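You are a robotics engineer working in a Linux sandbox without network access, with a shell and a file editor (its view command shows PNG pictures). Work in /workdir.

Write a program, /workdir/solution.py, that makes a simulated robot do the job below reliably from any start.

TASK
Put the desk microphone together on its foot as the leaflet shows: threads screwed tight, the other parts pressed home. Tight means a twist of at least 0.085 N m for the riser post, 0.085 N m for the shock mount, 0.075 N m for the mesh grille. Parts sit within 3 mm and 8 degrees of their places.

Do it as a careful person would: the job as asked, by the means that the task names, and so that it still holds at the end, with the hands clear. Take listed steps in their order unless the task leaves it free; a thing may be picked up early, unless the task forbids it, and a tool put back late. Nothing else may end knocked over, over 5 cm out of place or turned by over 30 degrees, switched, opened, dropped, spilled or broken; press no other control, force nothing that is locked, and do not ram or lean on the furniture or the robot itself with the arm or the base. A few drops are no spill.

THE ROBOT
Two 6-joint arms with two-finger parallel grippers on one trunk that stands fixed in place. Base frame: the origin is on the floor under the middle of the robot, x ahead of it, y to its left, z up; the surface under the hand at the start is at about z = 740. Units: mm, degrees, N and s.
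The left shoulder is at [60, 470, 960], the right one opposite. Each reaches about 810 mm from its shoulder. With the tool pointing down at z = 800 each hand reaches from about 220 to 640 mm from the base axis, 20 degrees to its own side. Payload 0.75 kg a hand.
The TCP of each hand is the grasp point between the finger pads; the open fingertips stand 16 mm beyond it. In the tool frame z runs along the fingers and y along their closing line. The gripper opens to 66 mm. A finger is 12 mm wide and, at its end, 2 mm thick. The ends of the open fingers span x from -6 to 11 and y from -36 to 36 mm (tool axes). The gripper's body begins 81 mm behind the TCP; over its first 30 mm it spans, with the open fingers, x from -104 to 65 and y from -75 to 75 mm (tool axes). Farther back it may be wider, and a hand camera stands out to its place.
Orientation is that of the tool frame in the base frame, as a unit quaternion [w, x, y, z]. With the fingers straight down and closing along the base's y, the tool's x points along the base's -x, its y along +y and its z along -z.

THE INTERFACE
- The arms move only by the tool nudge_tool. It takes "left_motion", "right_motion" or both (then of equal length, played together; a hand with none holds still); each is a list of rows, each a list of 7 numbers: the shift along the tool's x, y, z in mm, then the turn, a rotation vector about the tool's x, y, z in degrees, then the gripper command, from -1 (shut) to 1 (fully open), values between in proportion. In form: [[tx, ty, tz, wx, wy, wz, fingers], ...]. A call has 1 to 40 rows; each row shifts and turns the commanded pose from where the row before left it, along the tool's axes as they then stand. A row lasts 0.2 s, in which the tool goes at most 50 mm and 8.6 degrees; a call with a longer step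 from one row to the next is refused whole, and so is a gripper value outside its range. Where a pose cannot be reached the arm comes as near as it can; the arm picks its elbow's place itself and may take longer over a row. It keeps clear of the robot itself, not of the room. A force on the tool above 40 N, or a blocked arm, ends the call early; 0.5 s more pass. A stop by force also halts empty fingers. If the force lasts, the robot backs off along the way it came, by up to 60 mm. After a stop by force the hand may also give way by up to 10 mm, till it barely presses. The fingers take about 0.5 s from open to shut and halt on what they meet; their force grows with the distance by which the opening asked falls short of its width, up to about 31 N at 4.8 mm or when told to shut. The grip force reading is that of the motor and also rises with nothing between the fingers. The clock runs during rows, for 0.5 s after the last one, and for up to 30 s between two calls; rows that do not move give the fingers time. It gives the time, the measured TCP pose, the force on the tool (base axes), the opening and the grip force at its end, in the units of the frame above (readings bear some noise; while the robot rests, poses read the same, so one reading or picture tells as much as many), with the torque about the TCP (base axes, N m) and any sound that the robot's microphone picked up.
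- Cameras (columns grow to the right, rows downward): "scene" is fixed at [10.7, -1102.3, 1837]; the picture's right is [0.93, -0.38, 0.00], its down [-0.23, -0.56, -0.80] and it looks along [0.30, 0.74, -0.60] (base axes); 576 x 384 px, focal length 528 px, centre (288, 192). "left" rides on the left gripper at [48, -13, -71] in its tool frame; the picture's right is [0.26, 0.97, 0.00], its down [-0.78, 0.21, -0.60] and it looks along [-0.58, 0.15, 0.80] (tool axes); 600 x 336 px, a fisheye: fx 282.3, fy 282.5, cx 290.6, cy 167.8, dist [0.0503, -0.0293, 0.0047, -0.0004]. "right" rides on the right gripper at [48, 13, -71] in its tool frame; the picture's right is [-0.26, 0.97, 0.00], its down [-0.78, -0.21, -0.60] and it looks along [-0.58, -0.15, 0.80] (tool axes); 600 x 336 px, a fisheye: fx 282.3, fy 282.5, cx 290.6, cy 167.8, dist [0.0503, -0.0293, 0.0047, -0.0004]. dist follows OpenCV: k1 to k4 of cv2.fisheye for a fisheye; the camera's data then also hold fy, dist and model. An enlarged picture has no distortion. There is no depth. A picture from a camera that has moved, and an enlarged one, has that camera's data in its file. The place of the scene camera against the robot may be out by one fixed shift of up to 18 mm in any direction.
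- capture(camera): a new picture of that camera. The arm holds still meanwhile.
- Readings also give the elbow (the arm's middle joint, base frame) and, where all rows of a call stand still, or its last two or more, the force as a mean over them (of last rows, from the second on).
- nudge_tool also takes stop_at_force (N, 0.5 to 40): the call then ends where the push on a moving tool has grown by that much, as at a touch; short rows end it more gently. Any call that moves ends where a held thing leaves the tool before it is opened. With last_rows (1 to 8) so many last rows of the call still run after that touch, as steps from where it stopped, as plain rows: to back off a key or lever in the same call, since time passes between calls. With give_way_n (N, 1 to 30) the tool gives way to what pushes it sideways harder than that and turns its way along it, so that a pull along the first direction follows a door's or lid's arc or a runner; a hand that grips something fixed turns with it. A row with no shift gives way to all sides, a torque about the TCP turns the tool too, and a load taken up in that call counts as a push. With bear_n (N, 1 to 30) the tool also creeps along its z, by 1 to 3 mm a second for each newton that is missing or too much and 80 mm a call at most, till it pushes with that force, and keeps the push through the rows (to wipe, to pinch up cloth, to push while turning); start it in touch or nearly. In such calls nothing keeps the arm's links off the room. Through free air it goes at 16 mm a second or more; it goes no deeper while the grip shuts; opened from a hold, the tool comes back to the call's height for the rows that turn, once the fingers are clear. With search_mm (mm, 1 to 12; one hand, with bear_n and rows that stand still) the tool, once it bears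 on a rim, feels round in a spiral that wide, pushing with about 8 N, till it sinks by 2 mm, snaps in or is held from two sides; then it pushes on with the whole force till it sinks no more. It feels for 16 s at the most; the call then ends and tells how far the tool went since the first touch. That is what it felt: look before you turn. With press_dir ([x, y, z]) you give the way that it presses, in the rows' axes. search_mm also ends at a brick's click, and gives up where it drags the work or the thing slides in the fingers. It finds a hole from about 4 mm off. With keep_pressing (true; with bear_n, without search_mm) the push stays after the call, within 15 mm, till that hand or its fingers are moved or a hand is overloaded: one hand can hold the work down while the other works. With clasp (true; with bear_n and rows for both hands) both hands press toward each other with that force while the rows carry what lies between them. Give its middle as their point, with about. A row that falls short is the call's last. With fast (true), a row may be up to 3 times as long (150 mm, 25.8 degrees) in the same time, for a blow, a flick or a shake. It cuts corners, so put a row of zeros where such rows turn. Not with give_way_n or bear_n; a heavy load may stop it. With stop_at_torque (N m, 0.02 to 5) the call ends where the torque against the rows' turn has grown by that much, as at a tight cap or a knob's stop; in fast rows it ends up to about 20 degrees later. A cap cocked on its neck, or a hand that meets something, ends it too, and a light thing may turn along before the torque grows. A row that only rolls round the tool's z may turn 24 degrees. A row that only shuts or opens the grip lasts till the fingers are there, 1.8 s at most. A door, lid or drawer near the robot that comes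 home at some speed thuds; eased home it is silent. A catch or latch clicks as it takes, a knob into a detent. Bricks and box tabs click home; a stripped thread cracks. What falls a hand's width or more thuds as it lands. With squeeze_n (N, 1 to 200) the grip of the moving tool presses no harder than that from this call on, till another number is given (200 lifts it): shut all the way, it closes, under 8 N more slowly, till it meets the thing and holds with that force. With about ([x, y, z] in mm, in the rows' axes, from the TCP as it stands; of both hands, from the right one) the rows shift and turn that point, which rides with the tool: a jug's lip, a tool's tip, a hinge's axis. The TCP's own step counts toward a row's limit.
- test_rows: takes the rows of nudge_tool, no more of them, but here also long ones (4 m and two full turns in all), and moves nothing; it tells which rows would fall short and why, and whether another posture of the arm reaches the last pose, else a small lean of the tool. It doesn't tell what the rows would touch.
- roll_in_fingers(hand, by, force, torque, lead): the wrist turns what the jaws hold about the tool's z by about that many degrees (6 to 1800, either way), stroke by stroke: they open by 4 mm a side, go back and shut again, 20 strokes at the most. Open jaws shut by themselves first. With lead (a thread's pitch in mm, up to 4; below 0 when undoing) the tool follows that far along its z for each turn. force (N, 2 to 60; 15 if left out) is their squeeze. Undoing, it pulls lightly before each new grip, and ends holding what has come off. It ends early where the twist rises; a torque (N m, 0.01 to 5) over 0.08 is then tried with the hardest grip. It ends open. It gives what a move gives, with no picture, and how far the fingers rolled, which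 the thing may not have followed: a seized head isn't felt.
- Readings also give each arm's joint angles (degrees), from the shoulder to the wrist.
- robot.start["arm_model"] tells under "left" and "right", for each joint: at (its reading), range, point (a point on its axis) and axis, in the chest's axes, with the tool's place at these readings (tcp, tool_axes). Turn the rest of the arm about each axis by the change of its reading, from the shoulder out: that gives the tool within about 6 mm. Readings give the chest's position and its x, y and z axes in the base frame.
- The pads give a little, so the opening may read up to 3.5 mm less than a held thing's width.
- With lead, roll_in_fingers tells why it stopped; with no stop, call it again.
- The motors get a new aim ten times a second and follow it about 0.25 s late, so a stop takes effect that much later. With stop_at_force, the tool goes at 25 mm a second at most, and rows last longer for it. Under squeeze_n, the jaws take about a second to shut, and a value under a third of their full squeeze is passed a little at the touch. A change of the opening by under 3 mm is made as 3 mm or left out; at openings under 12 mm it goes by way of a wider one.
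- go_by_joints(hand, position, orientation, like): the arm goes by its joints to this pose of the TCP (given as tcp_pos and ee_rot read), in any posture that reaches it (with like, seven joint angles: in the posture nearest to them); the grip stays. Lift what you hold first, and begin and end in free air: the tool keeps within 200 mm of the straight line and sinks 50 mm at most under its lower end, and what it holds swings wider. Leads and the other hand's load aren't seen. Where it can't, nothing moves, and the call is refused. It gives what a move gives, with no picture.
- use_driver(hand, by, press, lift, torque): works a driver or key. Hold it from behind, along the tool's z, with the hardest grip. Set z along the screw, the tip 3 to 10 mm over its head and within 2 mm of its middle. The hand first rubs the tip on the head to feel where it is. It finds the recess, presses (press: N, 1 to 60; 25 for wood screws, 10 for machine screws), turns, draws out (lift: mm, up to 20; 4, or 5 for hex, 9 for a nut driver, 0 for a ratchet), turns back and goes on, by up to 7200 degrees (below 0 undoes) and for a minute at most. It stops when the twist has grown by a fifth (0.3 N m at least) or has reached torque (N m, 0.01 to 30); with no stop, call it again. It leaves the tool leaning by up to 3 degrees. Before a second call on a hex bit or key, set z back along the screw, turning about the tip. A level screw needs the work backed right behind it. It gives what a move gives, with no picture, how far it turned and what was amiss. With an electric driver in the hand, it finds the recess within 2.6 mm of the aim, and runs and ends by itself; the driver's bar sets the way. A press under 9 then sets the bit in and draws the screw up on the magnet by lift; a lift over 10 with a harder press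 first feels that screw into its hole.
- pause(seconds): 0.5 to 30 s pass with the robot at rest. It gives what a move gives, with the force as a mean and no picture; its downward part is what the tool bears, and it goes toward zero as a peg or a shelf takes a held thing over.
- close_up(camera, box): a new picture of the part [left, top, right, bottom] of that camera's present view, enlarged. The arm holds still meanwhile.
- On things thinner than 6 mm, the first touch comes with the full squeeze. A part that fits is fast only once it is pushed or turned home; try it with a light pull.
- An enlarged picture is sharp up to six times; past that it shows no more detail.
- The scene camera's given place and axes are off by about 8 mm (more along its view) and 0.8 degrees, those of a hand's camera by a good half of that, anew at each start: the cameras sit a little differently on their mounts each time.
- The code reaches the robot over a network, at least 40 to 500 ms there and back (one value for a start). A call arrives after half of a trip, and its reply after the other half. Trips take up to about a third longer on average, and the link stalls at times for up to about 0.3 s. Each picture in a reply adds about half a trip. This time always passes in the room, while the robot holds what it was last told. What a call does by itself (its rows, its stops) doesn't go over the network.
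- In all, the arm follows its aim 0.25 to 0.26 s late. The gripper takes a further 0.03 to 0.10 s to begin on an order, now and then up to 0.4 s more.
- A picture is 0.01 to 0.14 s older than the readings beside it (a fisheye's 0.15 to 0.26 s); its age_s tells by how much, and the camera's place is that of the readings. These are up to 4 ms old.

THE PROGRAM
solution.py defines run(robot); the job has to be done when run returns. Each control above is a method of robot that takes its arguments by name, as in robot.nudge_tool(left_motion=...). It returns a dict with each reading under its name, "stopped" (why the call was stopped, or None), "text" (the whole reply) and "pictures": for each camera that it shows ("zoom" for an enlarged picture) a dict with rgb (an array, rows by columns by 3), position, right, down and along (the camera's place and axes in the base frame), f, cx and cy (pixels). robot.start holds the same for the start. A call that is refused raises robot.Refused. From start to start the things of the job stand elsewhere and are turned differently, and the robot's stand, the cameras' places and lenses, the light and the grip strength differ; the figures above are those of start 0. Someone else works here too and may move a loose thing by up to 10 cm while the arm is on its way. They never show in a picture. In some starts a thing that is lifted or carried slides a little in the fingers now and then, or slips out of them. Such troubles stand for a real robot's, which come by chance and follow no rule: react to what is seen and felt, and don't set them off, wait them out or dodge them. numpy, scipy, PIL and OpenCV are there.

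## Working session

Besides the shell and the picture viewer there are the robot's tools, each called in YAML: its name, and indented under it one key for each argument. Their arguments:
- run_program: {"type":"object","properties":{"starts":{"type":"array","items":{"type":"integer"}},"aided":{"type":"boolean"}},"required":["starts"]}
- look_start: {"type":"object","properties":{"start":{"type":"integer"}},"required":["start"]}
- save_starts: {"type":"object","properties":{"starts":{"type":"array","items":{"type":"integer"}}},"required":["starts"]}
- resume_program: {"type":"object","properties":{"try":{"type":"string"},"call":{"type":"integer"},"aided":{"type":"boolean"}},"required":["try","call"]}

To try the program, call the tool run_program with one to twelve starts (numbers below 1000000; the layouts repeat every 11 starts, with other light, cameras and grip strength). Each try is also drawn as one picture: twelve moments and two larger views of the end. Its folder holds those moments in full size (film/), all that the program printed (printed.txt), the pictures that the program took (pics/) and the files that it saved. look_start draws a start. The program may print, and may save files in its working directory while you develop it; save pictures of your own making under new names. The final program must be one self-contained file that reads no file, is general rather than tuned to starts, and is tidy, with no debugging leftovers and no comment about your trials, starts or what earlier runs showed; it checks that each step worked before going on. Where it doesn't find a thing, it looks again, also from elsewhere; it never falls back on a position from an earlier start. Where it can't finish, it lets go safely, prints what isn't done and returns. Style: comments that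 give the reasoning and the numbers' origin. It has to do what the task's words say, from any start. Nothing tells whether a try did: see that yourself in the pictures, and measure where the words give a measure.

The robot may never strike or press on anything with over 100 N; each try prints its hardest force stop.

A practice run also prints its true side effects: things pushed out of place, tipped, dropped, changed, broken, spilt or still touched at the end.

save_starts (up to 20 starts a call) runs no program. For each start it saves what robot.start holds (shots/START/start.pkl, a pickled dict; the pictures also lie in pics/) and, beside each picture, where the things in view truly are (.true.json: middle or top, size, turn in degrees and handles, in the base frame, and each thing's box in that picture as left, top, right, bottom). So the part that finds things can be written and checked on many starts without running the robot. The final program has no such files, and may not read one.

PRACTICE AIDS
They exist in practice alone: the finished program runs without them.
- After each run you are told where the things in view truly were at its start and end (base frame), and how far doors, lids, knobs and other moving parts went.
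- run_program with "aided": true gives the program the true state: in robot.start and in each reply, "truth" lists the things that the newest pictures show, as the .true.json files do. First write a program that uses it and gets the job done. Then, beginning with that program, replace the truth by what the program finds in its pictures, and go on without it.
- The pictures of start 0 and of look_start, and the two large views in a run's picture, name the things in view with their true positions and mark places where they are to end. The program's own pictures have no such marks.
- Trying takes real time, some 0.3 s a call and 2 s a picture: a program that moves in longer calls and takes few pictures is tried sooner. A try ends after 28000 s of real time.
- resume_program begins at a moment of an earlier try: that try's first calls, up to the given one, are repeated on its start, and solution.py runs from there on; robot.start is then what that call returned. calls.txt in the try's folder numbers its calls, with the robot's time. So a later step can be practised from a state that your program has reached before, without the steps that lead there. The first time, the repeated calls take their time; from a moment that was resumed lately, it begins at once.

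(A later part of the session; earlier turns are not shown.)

```bash
cd /workdir; cat src/a_head.py src/b_arm.py
```

```text
"""Puts the desk microphone together on its foot.

Units are mm, degrees, N and s. Poses are (position, rotation matrix) in the base frame.
"""
import collections
import contextlib
import copy
import functools
import itertools

import cv2
import numpy as np
from scipy import ndimage
from scipy.optimize import least_squares
from scipy.spatial.transform import Rotation

X, Y, UP = np.eye(3)
TOOL_DOWN = np.diag([-1.0, 1.0, -1.0])
TABLE_Z = 740.0                    # given; the calibration ties the hands to it through the board


class Trouble(Exception):
    """A step did not work out; it may be tried again after a new look."""


def norm(v):
    return np.linalg.norm(v, axis=-1)


def unit(v):
    v = np.asarray(v, float)
    return v / np.maximum(norm(v), 1e-9)[..., None]


def turn(vector):
    """Rotation matrix of a rotation vector in degrees."""
    x, y, z = np.radians(vector)
    a = np.sqrt(x * x + y * y + z * z) + 1e-12
    K = np.array([[0, -z, y], [z, 0, -x], [-y, x, 0]]) / a
    return np.eye(3) + np.sin(a) * K + (1 - np.cos(a)) * K @ K


def turn_of(R):
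    return np.degrees(Rotation.from_matrix(R).as_rotvec())


def about_y(degrees):
    c, s = np.cos(np.radians(degrees)), np.sin(np.radians(degrees))
    return np.array([[c, 0, s], [0, 1, 0], [-s, 0, c]])


def about_z(degrees):
    c, s = np.cos(np.radians(degrees)), np.sin(np.radians(degrees))
    return np.array([[c, -s, 0], [s, c, 0], [0, 0, 1]])


def angle_between(a, b):
    return np.degrees(np.arccos(np.clip(unit(a) @ unit(b), -1, 1)))


def bearing(v):
    return np.degrees(np.arctan2(v[1], v[0]))


def swing(a, b):
    """The shortest rotation that takes direction a to direction b."""
    axis = np.cross(a, b)
    if norm(axis) < 1e-9:
        axis = np.cross(a, X if abs(a[0]) < 0.9 else Y)
    return turn(unit(axis) * angle_between(a, b))


def frame(z, y):
    """Axes with this z and with y as near to the given one as may be."""
    z = unit(z)
    y = unit(y - z * (y @ z))
    return np.stack([np.cross(y, z), y, z], 1)


def compose(a, b):
    return a[0] + a[1] @ b[0], a[1] @ b[1]


def inverse(a):
    return -a[1].T @ a[0], a[1].T


def shifted(pose, by):
    return pose[0] + by, pose[1]


# ---------------------------------------------------------------------------------------------
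# The arms
# ---------------------------------------------------------------------------------------------

# Link lengths and joint ranges as robot.start["arm_model"] gives them, less its idle third joint.
UPPER_ARM = np.array([59.55, 0.0, 300.0])
FOREARM, HAND = 300.0, 199.7
# The wrist is kept bent one way: then each pose has one posture, and no path makes the wrist flip.
JOINT_LOW = np.array([-175.0, -104, 2, -175, 4, -175])
JOINT_HIGH = np.array([175.0, 70, 178, 175, 120, 175])
STRAIGHT_ELBOW = 11.2              # the elbow's reading with the arm at full stretch

# How the soft joints behave, measured on this kind of arm: a joint moves only once its aim is
# FRICTION degrees ahead, and it yields by GIVE degrees for each N m that weight or a push puts on it.
FRICTION = np.array([0.17, 1.12, 0.22, 0.12, 0.2, 0.25])
GIVE = np.array([0.15, 0.16, 0.09, 0.9, 0.7, 0.9])
LINK_WEIGHTS = np.array([9.3, 3.8, 4.8, 8.3])      # N: upper arm, forearm, wrist, gripper

OPEN = 66.0                        # widest opening of the fingers

# A finger, measured with the other hand's camera: at each z of the tool, its span in x, and how
# far its inner and outer faces lie outside the pad.
FINGER = np.array([(16, -3, 9, 0, 2), (0, -7, 13, 0, 9), (-20, -14, 17, 0, 17), (-40, -21, 24, 0, 24),
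                   (-58, -27, 35, 6, 28), (-80, -22, 24, 8, 28)], float)


def fingers(opening, grown=0.0):
    """Points on the edges of the two fingers in the tool frame, closer together toward the tips."""
    z = np.array([16, 12, 8, 4, 0, -5, -10, -16, -23, -31, -40, -49, -58, -69, -80.0])
    low, high, inner, outer = (np.interp(-z, -FINGER[:, 0], column) for column in FINGER[:, 1:].T)
    one = np.array([np.stack([x, opening / 2 + y, z + grown * (z == 16)], 1)
                    for x in (low - grown, (low + high) / 2, high + grown) for y in (inner - grown, outer + grown)])
    return one, one * [1, -1, 1]


class Arm:
    """One arm, moved in true coordinates: its readings are corrected by calibrated offsets,
    and its aims lead the wanted path by the joints' sag and friction."""

    def __init__(self, robot, side):
        self.robot, self.side = robot, side
        self.sign = 1 if side == "right" else -1
        model = robot.start["arm_model"][side]
        self.shoulder = np.add(model["point"][1], np.round(robot.start["chest position"]))
        self.offset = np.zeros(6)          # true joint angles less their readings
        self.shift = np.zeros(3)           # true shoulder less the given one
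        picture = robot.start["pictures"][side]
        self.given_mount = compose(inverse(self.forward(np.delete(model["at"], 2), given=True)),
                                   camera_pose(picture))
        self.mount = self.given_mount      # the camera in the tool frame
        self.lean = np.zeros(6)            # which way each joint last strained against its friction
        self.trim = np.zeros(6)            # what the model of sag and friction leaves unexplained
        self.held = None                   # name of the part in the fingers, and its pose in the tool frame
        self.opening = OPEN
        self.aim = None                    # the commanded pose
        self.aim_guessed = False
        self.events = ""                   # sounds and stops since this was last cleared
        self.take(robot.start)

    def chain(self, q, given=False):
        """Tool pose, and a point on and the direction of each joint's axis."""
        s = self.sign
        shoulder = self.shoulder if given else self.shoulder + self.shift
        waist = about_z(s * q[0])
        upper = waist @ about_y(q[1])
        elbow = shoulder + upper @ UPPER_ARM
        fore = upper @ about_y(q[2])
        wrist = elbow + FOREARM * fore[:, 2]
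        rolled = fore @ about_z(s * q[3])
        R = rolled @ about_y(q[4]) @ about_z(s * q[5])
        points = np.array([shoulder, shoulder, elbow, wrist, wrist, wrist])
        axes = np.array([s * UP, waist[:, 1], waist[:, 1], s * fore[:, 2], rolled[:, 1], s * R[:, 2]])
        return (wrist + HAND * R[:, 2], R), points, axes

    def forward(self, q, given=False):
        return self.chain(q, given)[0]

    def jacobian(self, q, point=(0, 0, 0)):
        """Shift of a point of the tool (mm) and turn of the tool (degrees) per degree of each joint."""
        (p, R), points, axes = self.chain(q)
        return np.vstack([np.radians(np.cross(axes, p + R @ point - points)).T, axes.T])

    def posture(self, pose, spare=4.0):
        """The true joint angles, elbow up, that reach a pose clear of the joints' ends, or None."""
        p, R = pose
        wrist = p - HAND * R[:, 2] - self.shoulder - self.shift
        a, d = norm(UPPER_ARM), norm(wrist)
        if not 150 < d < a + FOREARM - 2.5:      # the last 2.5 mm of stretch take 10 degrees of elbow
            return None
        heading = bearing(wrist)
        slope = np.degrees(np.arctan2(norm(wrist[:2]), wrist[2]))
        upper = slope - np.degrees(np.arccos((a * a + d * d - FOREARM ** 2) / (2 * a * d)))
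        fore = slope + np.degrees(np.arccos((FOREARM ** 2 + d * d - a * a) / (2 * FOREARM * d)))
        M = (about_z(heading) @ about_y(fore)).T @ R
        q = np.array([self.sign * heading, upper - STRAIGHT_ELBOW, fore - upper + STRAIGHT_ELBOW,
                      self.sign * bearing(M[:, 2]), np.degrees(np.arccos(np.clip(M[2, 2], -1, 1))),
                      self.sign * bearing([-M[2, 0], M[2, 1]])])
        spare = spare * np.array([1, 0.15, 1, 1, 0.6, 1])      # the far parts need all of the shoulder's range
        return q if np.all((q - self.offset > JOINT_LOW + spare) & (q - self.offset < JOINT_HIGH - spare)) else None

    def read_joints(self, q, pose):
        """Joint readings are rounded to 0.1 degrees; the pose read with them sharpens them."""
        p, R = self.forward(q, given=True)
        weight = np.r_[[1 / 0.06] * 3, [1 / 0.05] * 3]
        A = np.vstack([self.jacobian(q) * weight[:, None], np.eye(6) / 0.05])
        b = np.r_[np.r_[pose[0] - p, turn_of(pose[1] @ R.T)] * weight, np.zeros(6)]
        return q + np.linalg.lstsq(A, b, rcond=None)[0]

    def take(self, reply):
        """Keeps the readings of a reply."""
        get = lambda name: reply[f"{self.side}_{name}"]
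        w, x, y, z = get("ee_rot")
        pose = np.array(get("tcp_pos")), Rotation.from_quat([x, y, z, w]).as_matrix()
        self.reading = self.read_joints(np.delete(get("joint angles"), 2), pose)
        self.force = np.array(reply.get(f"{self.side}_mean force", get("force")))
        self.torque = pose[1][:, 2] @ get("ft_torque")      # about the tool's z
        self.width = get("gripper_width")
        self.events += f"{reply.get('heard') or ''} {reply.get('stopped') or ''} "
        return reply

    @property
    def q(self):
        return self.reading + self.offset

    @property
    def pose(self):
        return self.forward(self.q)

    @property
    def grip_command(self):
        return 2 * self.opening / OPEN - 1

    def aim_for(self, q, push=(0, 0, 0)):
        """The commanded pose that brings the joints to q, or holds them there pushing with a force."""
        (p, R), points, axes = self.chain(q)
        shoulder, elbow, wrist = points[1:4]
        places = np.array([0.3 * shoulder + 0.7 * elbow, 0.65 * elbow + 0.35 * wrist,
                           0.13 * elbow + 0.87 * wrist, wrist + R @ [-12, 0, 73], p])
        forces = np.vstack([LINK_WEIGHTS[:, None] * UP, push])
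        torque = [axes[j] @ np.cross(places[first:] - points[j], forces[first:]).sum(0) / 1000
                  for j, first in enumerate((0, 0, 1, 2, 3, 3))]
        aim = q - self.offset + GIVE * torque + FRICTION * self.lean + self.trim
        aim[2] = max(aim[2], STRAIGHT_ELBOW + 4)
        return self.forward(aim, given=True)

    def send(self, aims, **options):
        """Plays commanded poses, one a row, and more rows where a step would be too long."""
        rows = []
        for p, R in aims:
            spin = turn_of(self.aim[1].T @ R)
            n = int(max(norm(p - self.aim[0]) / 48, norm(spin) / 8.4)) + 1
            for k in range(n):
                axes = self.aim[1] @ turn(spin * k / n)
                rows.append([float(v) for v in (*axes.T @ (p - self.aim[0]) / n, *spin / n, self.grip_command)])
            self.aim = p, R
        for first in range(0, len(rows), 40):
            reply = self.take(self.robot.nudge_tool(**{f"{self.side}_motion": rows[first:first + 40]}, **options))
            if reply["stopped"] or "out of reach" in reply["text"]:
                self.lose_aim()
                raise Trouble(f"the {self.side} arm was stopped: {reply['stopped'] or 'out of reach'}")
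        return reply

    def lose_aim(self):
        """After a stop or a built-in motion the robot aims to hold the arm where it stands. That aim is
        known to a degree or two, which will do nearby but would grow to centimetres along a long way."""
        self.lean, self.trim = np.zeros(6), np.zeros(6)
        self.aim, self.aim_guessed = self.aim_for(self.q), True

    def follow(self, path, free=True, rest=1, push=(0, 0, 0)):
        """Follows true joint angles, one set a row. In free air what is missed at the end trims
        later aims; in touch with something it must not, or the push would build up."""
        aims, last = [], self.q
        for i, q in enumerate(path):
            lean = np.where(np.abs(q - last) > 0.035, np.sign(q - last), self.lean)
            if i == 0 and np.any(lean != self.lean):
                self.lean = lean                  # a row of its own takes up the friction
                aims.append(self.aim_for(last, push))
            self.lean = lean
            self.trim *= np.exp(-np.abs(q - last) / 20)      # a trim holds only nearby
            aims.append(self.aim_for(q, push))
            last = q
        reply = self.send(aims + aims[-1:] * rest)
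        if free:
            self.trim = np.clip(self.trim + 0.6 * (last - self.q), -1.5, 1.5)      # the rest is chance
        return reply

    def along(self, poses, q):
        """Joint angles that lead on from q through some poses, as far as they can be followed."""
        path = [q]
        for pose in poses:
            q = self.posture(pose)
            if q is None or np.abs(q - path[-1]).max() > 20:
                break
            path.append(q)
        return path[1:]

    def line(self, goal, step=20.0, start=None):
        """Joint angles along a straight line to a pose, or None where it can't be followed."""
        q = self.q if start is None else start
        p, R = self.forward(q)
        spin = turn_of(R.T @ goal[1])
        n = int(max(norm(goal[0] - p) / step, norm(spin) / 6)) + 1
        path = self.along([(p + k * (goal[0] - p), R @ turn(k * spin)) for k in np.arange(1, n + 1) / n], q)
        return path if len(path) == n else None

    def move(self, goal, step=20.0, **options):
        path = self.line(goal, step)
        if path is None:
            raise Trouble(f"the {self.side} arm can't go straight to {goal[0].round()}")
        return self.follow(path, **options)

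    def settle(self, goal, point=(0, 0, 0), within=1.0, tries=8):
        """Brings a point of the tool to where it would be at the goal, level more exactly than in
        height. Elbow and wrist move in jerks of 1 to 3 mm, so it takes some tries to land near."""
        wanted = self.posture(goal)
        for _ in range(tries):
            p, R = self.pose
            miss = goal[0] + goal[1] @ point - p - R @ point
            if wanted is None or norm(miss[:2]) < within and abs(miss[2]) < 2 * within and norm(turn_of(goal[1] @ R.T)) < 1.5:
                break
            step = wanted - self.q
            step[np.abs(step) < [0, 0.15, 0, 0.5, 0.5, 0.7]] = 0      # near enough, if the others make up for it
            J = self.jacobian(self.q, point)[:2]
            step[[0, 2]] += np.linalg.solve(J[:, [0, 2]].T @ J[:, [0, 2]] + np.eye(2), J[:, [0, 2]].T @ (miss[:2] - J @ step))
            self.follow([self.q + step])
        p, R = self.pose
        return goal[0] + goal[1] @ point - p - R @ point

    def jump(self, q):
        """Goes by the joints through free air, which also fixes the commanded pose anew."""
        self.lean, self.trim = np.sign(np.round(q - self.q)), np.zeros(6)
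        p, R = self.aim_for(q)
        x, y, z, w = Rotation.from_matrix(R).as_quat()
        try:
            reply = self.robot.go_by_joints(hand=self.side, position=p.tolist(),
                                            orientation=[float(v) for v in (w, x, y, z)],
                                            like=np.insert(q - self.offset, 2, 0).tolist())
        except self.robot.Refused as refusal:
            raise Trouble(f"the {self.side} arm can't change its posture: {refusal}")
        self.aim, self.aim_guessed = (p, R), False
        if self.take(reply)["stopped"]:
            self.lose_aim()
            raise Trouble(f"the {self.side} arm was stopped: {reply['stopped']}")

    def relax(self):
        """Takes the strain out of the arm, so that it doesn't spring when the fingers let go."""
        try:
            self.jump(self.q)
        except Trouble:
            self.send([self.aim_for(self.q)])

    def twist(self, point, degrees, push=0.0, lead=0.0, **options):
        """Turns the tool about the line along its z through a point of it, sinking by a thread's lead.
        The last joint turns it; the first, fourth and fifth keep that line where it is."""
        start, (p, R) = self.q, self.pose
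        fixed = p + R @ point
        self.lean, self.trim = np.zeros(6), np.zeros(6)
        aims = []
        for done in np.linspace(0, degrees, int(abs(degrees) / 8.3) + 2):
            q = start + self.sign * done * np.eye(6)[5]
            p, R = self.forward(q)
            J = self.jacobian(q, point)[:, [0, 3, 4]]
            A = np.vstack([J[:2], J[3:5], 0.3 * np.eye(3)])
            q[[0, 3, 4]] += np.linalg.lstsq(A, np.r_[(fixed - p - R @ point)[:2], np.zeros(5)], rcond=None)[0]
            aims.append(shifted(self.aim_for(q, -push * UP), -lead * done / 360 * UP))
        if norm(aims[0][0] - self.aim[0]) > 1:      # a call of its own, or taking up the push reads as a torque
            self.send(aims[:1])
        self.send(aims[1:], **options)

    def feel_for_hole(self):
        """Lets the robot rub the held part round on a rim till it sinks."""
        down = [float(v) for v in self.pose[1].T @ -UP]
        self.take(self.robot.nudge_tool(**{f"{self.side}_motion": [[0, 0, 0, 0, 0, 0, self.grip_command]] * 3},
                                        bear_n=8, search_mm=4, press_dir=down))
        self.lose_aim()
        self.relax()

    def wait(self, rows=2):
        return self.send([self.aim] * rows)

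    def grip(self, opening, **options):
        self.opening = float(np.clip(opening, 0, OPEN))
        self.send([self.aim] * 3, **options)
        return self.width

    def look(self, at=None, radius=60.0):
        """An enlarged picture, of what lies within a radius of a point or else of the view's middle."""
        box = [132, 0, 468, 336]
        if at is not None:
            lens = self.robot.start["pictures"][self.side]
            p, R = compose(self.pose, self.mount)
            ray = R.T @ (at - p)
            off_axis = np.radians(angle_between(ray, UP))      # near enough the fisheye's image height
            middle = [lens["cx"], lens["cy"]] + lens["f"] * off_axis * unit(ray[:2])
            half = np.clip(lens["f"] * np.arctan(radius / norm(ray)), 45, 168)
            u, v = np.clip(middle, half, [600 - half, 336 - half])
            box = [int(u - half), int(v - half), int(u + half), int(v + half)]
        picture = self.robot.close_up(camera=self.side, box=box)["pictures"]["zoom"]
        self.reading = self.read_joints(self.reading, compose(camera_pose(picture), inverse(self.given_mount)))
        return View(picture, compose(self.pose, self.mount), self)
```

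```bash
cd /workdir; tail -30 runs/033_start44/dbg.txt; tail -20 runs/033_start44/calls.txt; cat dev/log.py dev/dbg.py dev/full.py; ls runs | tail -20
```

```text
  94  30 take foam right [ 43.62  32.05 101.65  -0.11  46.79  34.03] 0.1 [ 0.  0. 32.]
  96  31   confirm foam 0.48 [-0.25 -0.34  0.25] [0. 0. 1.]
 100  31   at [ 0.05 -0.21 -2.14] [1.8 2.  2.6]
 101  31 TROUBLE the right arm was stopped: stopped in row 1 (right hand): the held thing left the tool; the commanded pose is now the measured one
 109  33 study foot 1.14 0.74 [304.3    6.96 740.07] [0. 0. 1.] -63 <302 5 756 y26 t0>
 109  33 STATE begin_foam 713
 114  35 study foam 0.99 0.48 [ 363.53 -178.7   740.  ] [0. 0. 1.] 89 <360 -181 770 y136 t0>
 114  35 take foam right [ 43.95  31.93 101.9    0.1   46.36  -4.65] 0.1 [ 0.  0. 32.]
 116  36   confirm foam 0.39 [-0.25 -0.23  0.12] [0. 0. 1.]
 118  36   at [ 1.46 -0.94 -0.32] [0.1 1.3 3.3]
 119  36 TROUBLE the right arm was stopped: stopped in row 2 (right hand): the held thing left the tool; the commanded pose is now the measured one
 127  38 study foot 1.09 0.62 [304.02   6.91 740.48] [0. 0. 1.] -64 <302 5 756 y26 t0>
 127  38 STATE begin_foam 731
 132  40 study foam 1.03 0.54 [ 363.1  -177.38  740.3 ] [-0.  0.  1.] 68 <359 -180 770 y135 t0>
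 132  40 take foam right [ 44.51  31.79 102.12  -0.25  46.13 -42.83] 0.2 [ 0.  0. 32.]
 134  41   confirm foam 0.47 [-0.5  -0.74  0.48] [-0.  0.  1.]
 138  41   at [-0.39  0.19 -0.33] [1.9 0.8 3.3]
 139  41 TROUBLE the right arm was stopped: stopped in row 2 (right hand): the held thing left the tool; the commanded pose is now the measured one
Traceback (most recent call last):
  File "solution.py", line 2231, in harness
    try: f(ROBOT)
         ~^^^^^^^
  File "solution.py", line 2245, in main
    exec(open('/workdir/dev/foam_variant.py').read(),{**globals(),**locals()})
    ~~~~^^^^^^^^^^^^^^^^^^^^^^^^^^^^^^^^^^^^^^^^^^^^^^^^^^^^^^^^^^^^^^^^^^^^^^
  File "<string>", line 2, in <module>
  File "solution.py", line 2147, in persist
    raise Trouble("too many setbacks")
<run_path>.Trouble: too many setbacks
 139  41 END robot 1852 s, real 465 s, cpu 41 s
724 1792.2 s go_by_joints
725 1793.8 s nudge_tool
726 1796.5 s nudge_tool
727 1801.7 s nudge_tool
728 1807.6 s nudge_tool
729 1808.0 s close_up
730 1815.0 s nudge_tool
731 1815.4 s close_up
732 1825.5 s nudge_tool
733 1830.6 s nudge_tool
734 1831.0 s close_up
735 1835.1 s nudge_tool
736 1835.5 s close_up
737 1842.7 s nudge_tool
738 1843.1 s close_up
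739 1845.6 s nudge_tool
740 1847.1 s nudge_tool
741 1848.6 s nudge_tool
742 1850.9 s nudge_tool
743 1852.3 s nudge_tool


# ---- development harness (not part of the final program) ----
import pickle, time, traceback
np.set_printoptions(suppress=True, linewidth=200, precision=2)
class Log:
    def __init__(s,robot):
        s.r=robot; s.start=robot.start; s.Refused=robot.Refused; s.log=[('start',{},s.strip(robot.start))]; s.notes=[]; s.npic=0; s.truth={}; s.keep(robot.start)
    def keep(s,r):
        for t in r.get('truth') or []: s.truth[t['name']]=t
        s.t=r.get('time_s',getattr(s,'t',0))
    def strip(s,r):
        o={k:v for k,v in r.items() if k!='pictures'}
        o['pictures']={c:{k:v for k,v in p.items() if k!='rgb'} for c,p in r.get('pictures',{}).items()}
        return o
    def __getattr__(s,n):
        f=getattr(s.r,n)
        def g(**kw):
            r=f(**kw); s.log.append((n,kw,s.strip(r))); s.keep(r)
            if n=='close_up': r['pictures']['zoom']['n']=s.npic; s.npic+=1
            return r
        return g
    def save(s): pickle.dump(s.log,open('log.pkl','wb')); pickle.dump(VIEWS,open('views.pkl','wb'))
VIEWS=[]
_vi=View.__init__
def _view_init(self,picture,pose,arm=None):
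    _vi(self,picture,pose,arm); self.n=picture.get('n')
    VIEWS.append(dict(n=self.n,pose=pose,side=arm and arm.side,reading=arm and arm.reading,opening=arm and arm.width,cal=arm and (arm.offset.copy(),arm.shift.copy(),arm.mount)))
View.__init__=_view_init


# ---- development only ----
TN={'foot':'stand foot','riser':'riser post','mount':'shock mount','body':'microphone body','capsule':'microphone capsule','grille':'mesh grille','foam':'foam windscreen','filter':'pop filter'}
LOGF=open('dbg.txt','w'); ROBOT=None; MAX_SETBACKS=5
def say(*a): print('%4d %3d'%(len(ROBOT.log)-1,ROBOT.npic),*a,file=LOGF,flush=True)
def truth(job,n):
    t=ROBOT.truth.get(TN[n]); return t and '<%d %d %d y%d t%d>'%(*t['centre'],t['yaw'],t['tilt']) or ''
def status(job,tag,n):
    a=job.arm; r=ROBOT.log[-1][2]; P=compose(a.pose,a.held[1]) if a.held else job.bench.poses[n]
    ex=[l[:110] for l in r['text'].split('\n') if l and not l.startswith(('left','right','chest','time','truth','stops so far')) and 'of its own' not in l][:3]
    say(tag,P[0]-job.bench.seat(n)[0],'F',a.force,'Tz %.2f'%a.torque,'w',a.width,truth(job,n),truth(job,'foot'),*ex)
def save_state(job,tag,**kw):
    A=[{k:v for k,v in a.__dict__.items() if k!='robot'} for a in job.arms]
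    J={k:v for k,v in job.__dict__.items() if k not in('robot','arms','arm','bench','filter_arm','hold')}
    pickle.dump((A,J,job.arms.index(job.arm),0,job.hold and tuple(job.hold),(job.bench.board,job.bench.stack),job.bench.poses,ROBOT.truth,dict(ROBOT.start),kw),open('state_%d_%s.pkl'%(len(ROBOT.log)-1+BASE,tag),'wb')); say('STATE',tag,len(ROBOT.log)-1+BASE)
BASE=0
import builtins
def print(*a,**k): builtins.print(*a,**k) if k or not str(a[0]).startswith('Setback') else None
def load_state(robot,f):
    global BASE
    BASE=int(f.split('state_')[1].split('_')[0])
    A,J,i,k,hold,board,poses,T,start,kw=pickle.load(open(f,'rb')); robot.start=start; robot.truth={**T,**robot.truth}
    job=Job.__new__(Job); job.__dict__.update(J); job.robot=robot; job.arms=[]
    for d in A: a=Arm.__new__(Arm); a.__dict__.update(d); a.robot=robot; job.arms.append(a)
    job.arm=job.arms[i]; job.hold=hold and Hold(*hold); job.bench=Bench(board[0]); job.bench.poses=poses
    job.bench.restack(board[1]); return job,kw
def harness(robot,f):
    global ROBOT
    ROBOT=Log(robot); t0=time.time(); c0=time.process_time()
    try: f(ROBOT)
    except Exception: traceback.print_exc(file=LOGF); builtins.print(traceback.format_exc()[-70:])
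    finally: say('END robot %.0f s, real %.0f s, cpu %.0f s'%(ROBOT.t,time.time()-t0,time.process_time()-c0)); ROBOT.save()
def resumed(robot,runs,tag):
    import glob
    for f in glob.glob('/workdir/runs/%s_start*/state_*_%s.pkl'%(runs,tag)):
        n=int(f.split('state_')[1].split('_')[0]); d=f.rsplit('/',1)[0]
        t=[l.split() for l in open(d+'/calls.txt') if l.split()[0]==str(n)]
        if t and abs(float(t[0][1])-robot.start['time_s'])<0.6: say('resumed',f); return load_state(robot,f)
    raise Exception('no state %s'%robot.start['time_s'])
_run=run
def run(robot): harness(robot,_run)
026_start42
026_start43
027_start44
027_start45
027_start46
027_start47
027_start48
027_start49
027_start50
027_start51
027_start52
027_start53
027_start54
027_start55
028_start44
029_start52
030_start52
031_start52
032_start52
033_start44
```

```bash
cd /workdir; cat src/i_eyes.py; cat src/f_parts.py
```

```text
# ---------------------------------------------------------------------------------------------
# Looking
# ---------------------------------------------------------------------------------------------

LIKE_ENOUGH = 0.5                  # a part scores 0.6 and more in a close search where it is
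# Edges support 0.3 and more of a right fit. A wrong one gets about 0.12, but up to 0.24 where a search chose it.
SUPPORTED, CONVINCING = 0.2, 0.27
FAINT = {"foam": 0.75}             # it gets less: its sheen gives its outline the colour of the wood
# Spots on the board's plane (y toward the arm's own side) whose views cover the table within reach.
OVERVIEW = [(-200, 280), (-200, 70), (-60, 70), (60, 70), (50, 280), (-70, 300)]


class Eyes:
    """Finds the parts with the hands' cameras. One arm works at a time; the other stays parked."""

    def __init__(self, robot):
        self.robot = robot
        self.arms = [Arm(robot, "left"), Arm(robot, "right")]
        self.bench = None
        self.dice = np.random.default_rng(0)
        self.setbacks = 0

    def chance(self):
        """A random cost, so that what has failed is not tried in just the same way again."""
        return self.dice.random() * min(self.setbacks, 3) / 2

    def use(self, arm):
        if arm is not self.arm:
            self.bench.travel(self.arm, PARKED)
            self.arm = arm

    def nearest_arm(self, point):
        return min(self.arms, key=lambda arm: norm(point - arm.shoulder))

    def set_up(self):
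        """Finds the board, calibrates both arms on it, and finds all parts."""
        picture = self.robot.start["pictures"]["scene"]
        board = find_board(View(picture, camera_pose(picture)))
        for arm in self.arms:
            arm.jump(PARKED)
        if board is None:
            picture = self.robot.capture(camera="scene")["pictures"]["scene"]
            board = find_board(View(picture, camera_pose(picture)))
        if board is None:
            raise Trouble("the board is not to be seen")
        boards, taken = zip(*(self.calibrated(arm, board) for arm in self.arms))
        self.bench = Bench(join_arms(self.arms, boards))
        for arm, views in zip(self.arms, taken):
            for view in views:
                view.pose = compose(arm.forward(view.reading + arm.offset), arm.mount)
            arm.tone = board_tone(views, self.bench.board)
        say("board", self.bench.board[0], [(a.offset, a.shift) for a in self.arms])  #D
        self.find_loose_parts(self.overview() + taken[0] + taken[1])

    def find_loose_parts(self, views):
        """Finds roughly where the parts are, with no regard to where they were thought to be."""
        bench = self.bench
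        bench.poses = {"foot": bench.poses["foot"]} if bench.stack else {}
        for name in TELLING:
            if name not in bench.stack and name not in bench.poses:
                bench.poses[name], score = search(bench, name, views)[0]
                say("found", name, round(score, 2), bench.middle(name), bench.poses[name][1][:, 2], truth(self, name))  #D

    def calibrated(self, arm, board):
        """Takes pictures of the grid till seven of them agree on the arm's errors."""
        views, found = [], board
        for aside in (0, 25, -25):
            for q in list(survey_postures(arm, shifted(found, aside * Y))):
                arm.jump(q)
                arm.wait()
                views.append(arm.look())
            arm.jump(PARKED)
            found, agreeing = calibrate(arm, views, found)
            say("calibrated", arm.side, len(views), agreeing)  #D
            if agreeing >= 7:
                return found, views
        raise Trouble(f"the {arm.side} arm can't be calibrated on the board")

    def overview(self):
        views = []
        for arm in sorted(self.arms, key=lambda arm: arm is not self.arm):
            self.use(arm)
            for x, y in OVERVIEW:
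                at = self.bench.board[0] + self.bench.board[1] @ [x, -arm.sign * y, 0]
                views += self.views(None, at, 320, 220, count=1)
        return views

    def look(self, name, at, radius):
        """A picture of a part, in which what may hide it is marked."""
        arm = self.arm
        view = arm.look(at, radius)
        view.distance = norm(at - view.pose[0])
        if name == "grille":
            view.merge_holes()
        if name:
            view.hidden |= self.bench.covered(view, but=name, nearer_than=view.distance - 20, disc=False)
        if arm.held and arm.held[0] != name:
            view.hidden |= cv2.dilate(view.cover(SHAPES[arm.held[0]].lumps, compose(arm.pose, arm.held[1])), np.ones((25, 25)))
        return view

    def views(self, name, at, distance, radius, count=2, slope=32):
        """Pictures of a place from directions that differ by 45 degrees or, failing that, by 20."""
        views, looks = [], []
        for apart in (45, 20):
            for q, look in viewpoints(self.bench, self.arm, at, distance, slope, self.chance):
                if all(angle_between(look, other) > apart for other in looks):
                    self.bench.travel(self.arm, q)
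                    looks.append(look)
                    views.append(self.look(name, at, radius))
                    if len(views) == count:
                        return views
        return views

    def measured(self, name):
        """Measures a thing from close by where it is thought to be; tells whether it is there."""
        bench = self.bench
        radius = min(bench.shapes[name].radius, 110)
        at = bench.poses[name][0] + 25 * UP if name == "foot" else bench.middle(name)
        self.use(self.nearest_arm(at))
        pose, score, support = measure(bench, name, self.views(name, at, 135 + radius, radius + 25))
        say("study", name, round(score, 2), round(support, 2), *(pose and (pose[0], pose[1][:, 2], round(bearing(pose[1][:, 1]))) or ()), truth(self, name))  #D
        if score < LIKE_ENOUGH or support < CONVINCING * FAINT.get(name, 1):
            return False
        points = bench.shapes[name].hull @ pose[1].T + pose[0]
        sunk = 0 if name == "foot" else (bench.bed(points, name) - points[:, 2]).max()
        if not (-25 if name == "filter" else -7) < sunk < 8:      # only the filter has rests that keep it off the table
            return False
        bench.poses[name] = shifted(pose, np.clip(sunk, 0, 3) * UP)      # the arm's error, which is no reason to refuse a grasp
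        return True

    def study(self, name):
        """Measures a thing on the table. If it has gone, it is looked for round that place, on the foot, and everywhere."""
        bench = self.bench
        if self.measured(name):
            return
        last, middle, foot = bench.poses[name], bench.middle(name), bench.poses["foot"][0]
        on_foot = [] if name == "foot" else [(foot, DISC[0] + 10)]
        for near, within in [(middle, 160)] + on_foot + [(middle, np.inf)]:
            self.use(self.nearest_arm(near))
            views = self.views(None, near, 300, min(220, 1.5 * within), count=3) if within < np.inf else self.overview()
            tried = []
            for bench.poses[name], score in search(bench, name, views, near, within):
                if score > LIKE_ENOUGH and len(tried) < 2 and all(norm(bench.middle(name) - other) > 30 for other in tried):
                    say("  searched", name, within, round(score, 2), bench.middle(name), truth(self, name))  #D
                    tried.append(bench.middle(name))
                    if self.measured(name):
                        return
            bench.poses[name] = last
        raise Trouble(f"the {name} is not to be found")

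    def confirm(self, name, views, doubt=(4, 4, 1.5, 1, 1, 3)):
        """Fits a thing anew where it was last seen."""
        old = self.bench.middle(name)
        pose, support = fit_pose(self.bench.shapes[name], self.bench.poses[name], views, doubt)
        say("  confirm", name, round(support, 2), pose[0] + pose[1] @ self.bench.shapes[name].middle - old, pose[1][:, 2])  #D
        if support < SUPPORTED * FAINT.get(name, 1):
            raise Trouble(f"the {name} is not where it was")
        self.bench.poses[name] = pose

    def look_in_hand(self, point):
        """Measures how the held part lies in the fingers, and tells whether that worked. The pads fix
        it across them; along them it may have slid, or swung about their closing line."""
        arm = self.arm
        name, (p, R) = arm.held
        shape, middle = SHAPES[name], p + R @ point
        view = self.look(name, arm.pose[0] + arm.pose[1] @ (p + R @ point * 0.7), min(shape.radius + 10, 50))
        if name == "grille":      # it is wide enough to stand before both fingers, and shows best against them
            view.hidden[:] = 0

        def fit(x, z, swung):
            axes = about_y(swung) @ R
            guess = compose(arm.pose, (middle + [x, 0, z] - axes @ point, axes))
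            pose, support = fit_pose(shape, guess, [view], (3, 0.7, 3, 1.5, 7, 1.5), arm.pose[1], (4, 3, 2, 1.5, 1, 1))
            held = compose(inverse(arm.pose), pose)
            # Seen from nearly above, a swing mimics a slide; the smaller change is the likelier one.
            return support + 0.03 * (x == z == swung == 0) - 0.003 * angle_between(held[1][:, 2], R[:, 2]), held

        starts = [(0, z, 0) for z in (0, -6, 5, 10, 14, 18)] + [(5, 0, 0), (-5, 0, 0), (0, 0, 12), (0, 0, -12)]
        fits = [fit(*start) for start in starts]
        if max(support for support, _ in fits) < 0.45:
            fits += [fit(*start) for start in itertools.product((-7, 0, 7), (-7, 3, 12), (-26, -12, 0, 12, 26))]
        support, held = max(fits, key=lambda item: item[0])
        say("  in hand", name, [round(float(f[0]), 2) for f in fits[:10]] + [round(float(support), 2)], held[0] + held[1] @ point, held[1][:, 2], "was", middle, R[:, 2], arm.width)  #D
        seen = support > CONVINCING * FAINT.get(name, 1)
        if seen:
            arm.held = name, held
        return seen
# Brightness, warmth and greenness of a colour in logs. They are taken against the board's colour
# in the same camera, which cancels the light and the camera's cast.
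TO_TONES = np.array([[1 / 3, 1 / 3, 1 / 3], [1, 0, -1], [-0.5, 1, -0.5]], np.float32).T
# Their mean and spread for each material, measured in pictures under a dozen different lights.
TONES = {"black": ((-1.3, -0.18, -0.04), (0.5, 0.09, 0.03)), "steel": ((-0.35, -0.12, -0.02), (0.27, 0.08, 0.02)),
         "satin": ((-0.35, 0.3, 0.06), (0.25, 0.11, 0.025)), "gold": ((-0.65, 1.0, 0.33), (0.25, 0.3, 0.1)),
         "white": ((-0.15, -0.03, 0), (0.22, 0.08, 0.02)), "orange": ((-0.55, 0.9, 0.07), (0.25, 0.26, 0.08))}
# The same for the board and the table, in the light and in the shade.
BACKDROP = [((0, 0, 0), (0.08, 0.02, 0.012)), ((-0.25, 0.03, 0.005), (0.2, 0.035, 0.015)),
            ((-0.07, 0.18, 0.03), (0.09, 0.04, 0.012)), ((-0.3, 0.2, 0.035), (0.2, 0.05, 0.015))]

# The parts, measured in close pictures of them from several sides.
STUD = [(4.75, 0, 0, "steel"), (4.75, 10, 0, "steel"), (4, 10.2, 0, "steel"), (4, 12, 1, "steel"), (0, 12, 0, "")]


def stud(height):
    return [(r, height + h, *rest) for r, h, *rest in STUD]


DISC = 65, 12                      # the foot's radius and thickness
SHAPES = {
    "foot": Shape(
        Lathe((0, 0, 0, "black"), (64, 0, 0, "black"), (65, 1, 0, "black"), (65, 10, 0, "black"), (64.3, 11.3, 0, "black"),
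              (62.5, 12, 0, "black"), (0, 12, 0, "")),
        Lathe((0, 11, 0, "black"), (12, 11, 0, "black"), (12, 16, 1, "black"), *stud(16)),
        Box((-10.2, 43.2, 12), (10.2, 56.8, 32), "black"), Box((-6.2, 47.4, 30.7), (6.2, 52.6, 30.8), "black"), step=4),
    "riser": Shape(
        Lathe((0, 12, 0, "black"), (4.9, 12, 0, "black"), (4.9, 0, 1, "steel"), (10, 0, 1, "steel"), (10, 13, 1, "steel"),
              (10, 40, 1, "steel"), *stud(40)), step=2),
    "mount": Shape(
        Lathe((0, 12, 0, "black"), (4.9, 12, 0, "black"), (4.9, 0, 0, "black"), (12, 0, 1, "black"), (12, 14, 0, "black"),
              (22, 14, 1, "black"), (22, 20, 0, "black"), (25, 26, 0, "black"), (29, 26, 1, "black"), (29, 38, 1, "black"), (26, 38, 1, "black"),
              (26, 27, 0, "black"), (22, 27, 0, "black"), (22, 32, 1, "black"), (19.3, 32, 1, "black"), (19.3, 18, 1, "black"), (0, 18, 0, ""))),
    "body": Shape(
        Lathe((0, 0, 0, "satin"), (17, 0, 1, "satin"), (19, 2, 0, "satin"), (19, 58, 1, "black"), (19, 62, 1, "black"), (16.3, 62, 0, "gold"),
              (16.3, 70, 1, "gold"), (5.7, 70, 1, "black"), (5.7, 60, 0, "black"), (0, 60, 0, ""))),
    "capsule": Shape(
        Lathe((0, 0, 0, "gold"), (5.3, 0, 1, "gold"), (5.3, 10, 0, "white"), (12, 10, 0, "white"), (13, 11, 0, "white"), (13, 27, 0, "white"), (12, 28, 0, "white"),
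              (11, 28, 1, "gold"), (11, 31, 1, "gold"), (0, 31, 0, "")), step=2),
    "grille": Shape(
        Lathe((0, 45, 0, "black"), (17, 35, 0, "black"), (17, 0, 1, "steel"), (20, 0, 1, "steel"), (19.4, 10, 1, "steel"), (19.3, 36, 0, "steel"),
              (18, 41.8, 0, "steel"), (14, 47.3, 0, "steel"), (7.4, 50.3, 0, "steel"), (0, 51.6, 0, ""))),
    "foam": Shape(
        Lathe((0, 50, 0, "orange"), (19, 40, 0, "orange"), (19, 0, 1, "orange"), (26, 0, 0, "orange"), (27, 2, 0, "orange"), (27, 38, 0, "orange"), (25, 47, 0, "orange"),
              (19, 55, 0, "orange"), (10, 59, 0, "orange"), (0, 60, 0, ""))),
    "filter": Shape(
        Box((-6, -2.3, 0), (6, 2.3, 18), "steel"), Box((-7.4, -6.3, 19), (7.4, 6.3, 53.5), "black", False),
        Lathe((0, 50, 0, "black"), (3.5, 50, 0, "black"), (3.5, 121, 0, "black"), (0, 121, 0, "")),
        Lathe((0, -2, 0, "black"), (33, -2, 0, "black"), (33, -4, 1, "black"), (38, -4, 1, "black"), (38, 4, 1, "black"), (33, 4, 1, "black"),
              (33, 2, 0, "black"), (0, 2, 0, ""), place=(158 * UP, frame(Y, UP))), step=4),
}
TELLING = {"foot": ["black"], "foam": ["orange"], "filter": ["black"], "mount": ["black"], "body": ["satin", "gold"],
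           "capsule": ["gold"], "grille": ["steel"], "riser": ["steel"]}      # large parts first: they may hide or mimic small ones

# How the parts go on, in the leaflet's order: where each comes to sit in the foot's frame, and how
# far above that it first meets what takes it. Measured on the parts and on the finished microphone.
Joint = collections.namedtuple("Joint", "seat entry")
JOINTS = {"riser": Joint(18 * UP, 10), "mount": Joint(58 * UP, 11), "body": Joint(74.5 * UP, 14),
          "capsule": Joint(135.5 * UP, 10), "grille": Joint(137.3 * UP, 8.5), "foam": Joint(148.5 * UP, 39),
          "filter": Joint(np.array([0, 50, 15.3]), 16.7)}
# The threads go three turns of 1.6 mm. They are turned with a squeeze (N) under which the pads slip at
# about 0.2 N m: twice what is asked, and no more, whatever the torque reading says.
PITCH = 1.6
THREADS = {"riser": 200, "mount": 11, "grille": 15}


def stack_of(names):
    """The foot with these parts on it, as one shape."""
    return Shape(*SHAPES["foot"].pieces, *(piece.moved(JOINTS[name].seat) for name in names for piece in SHAPES[name].pieces))
```

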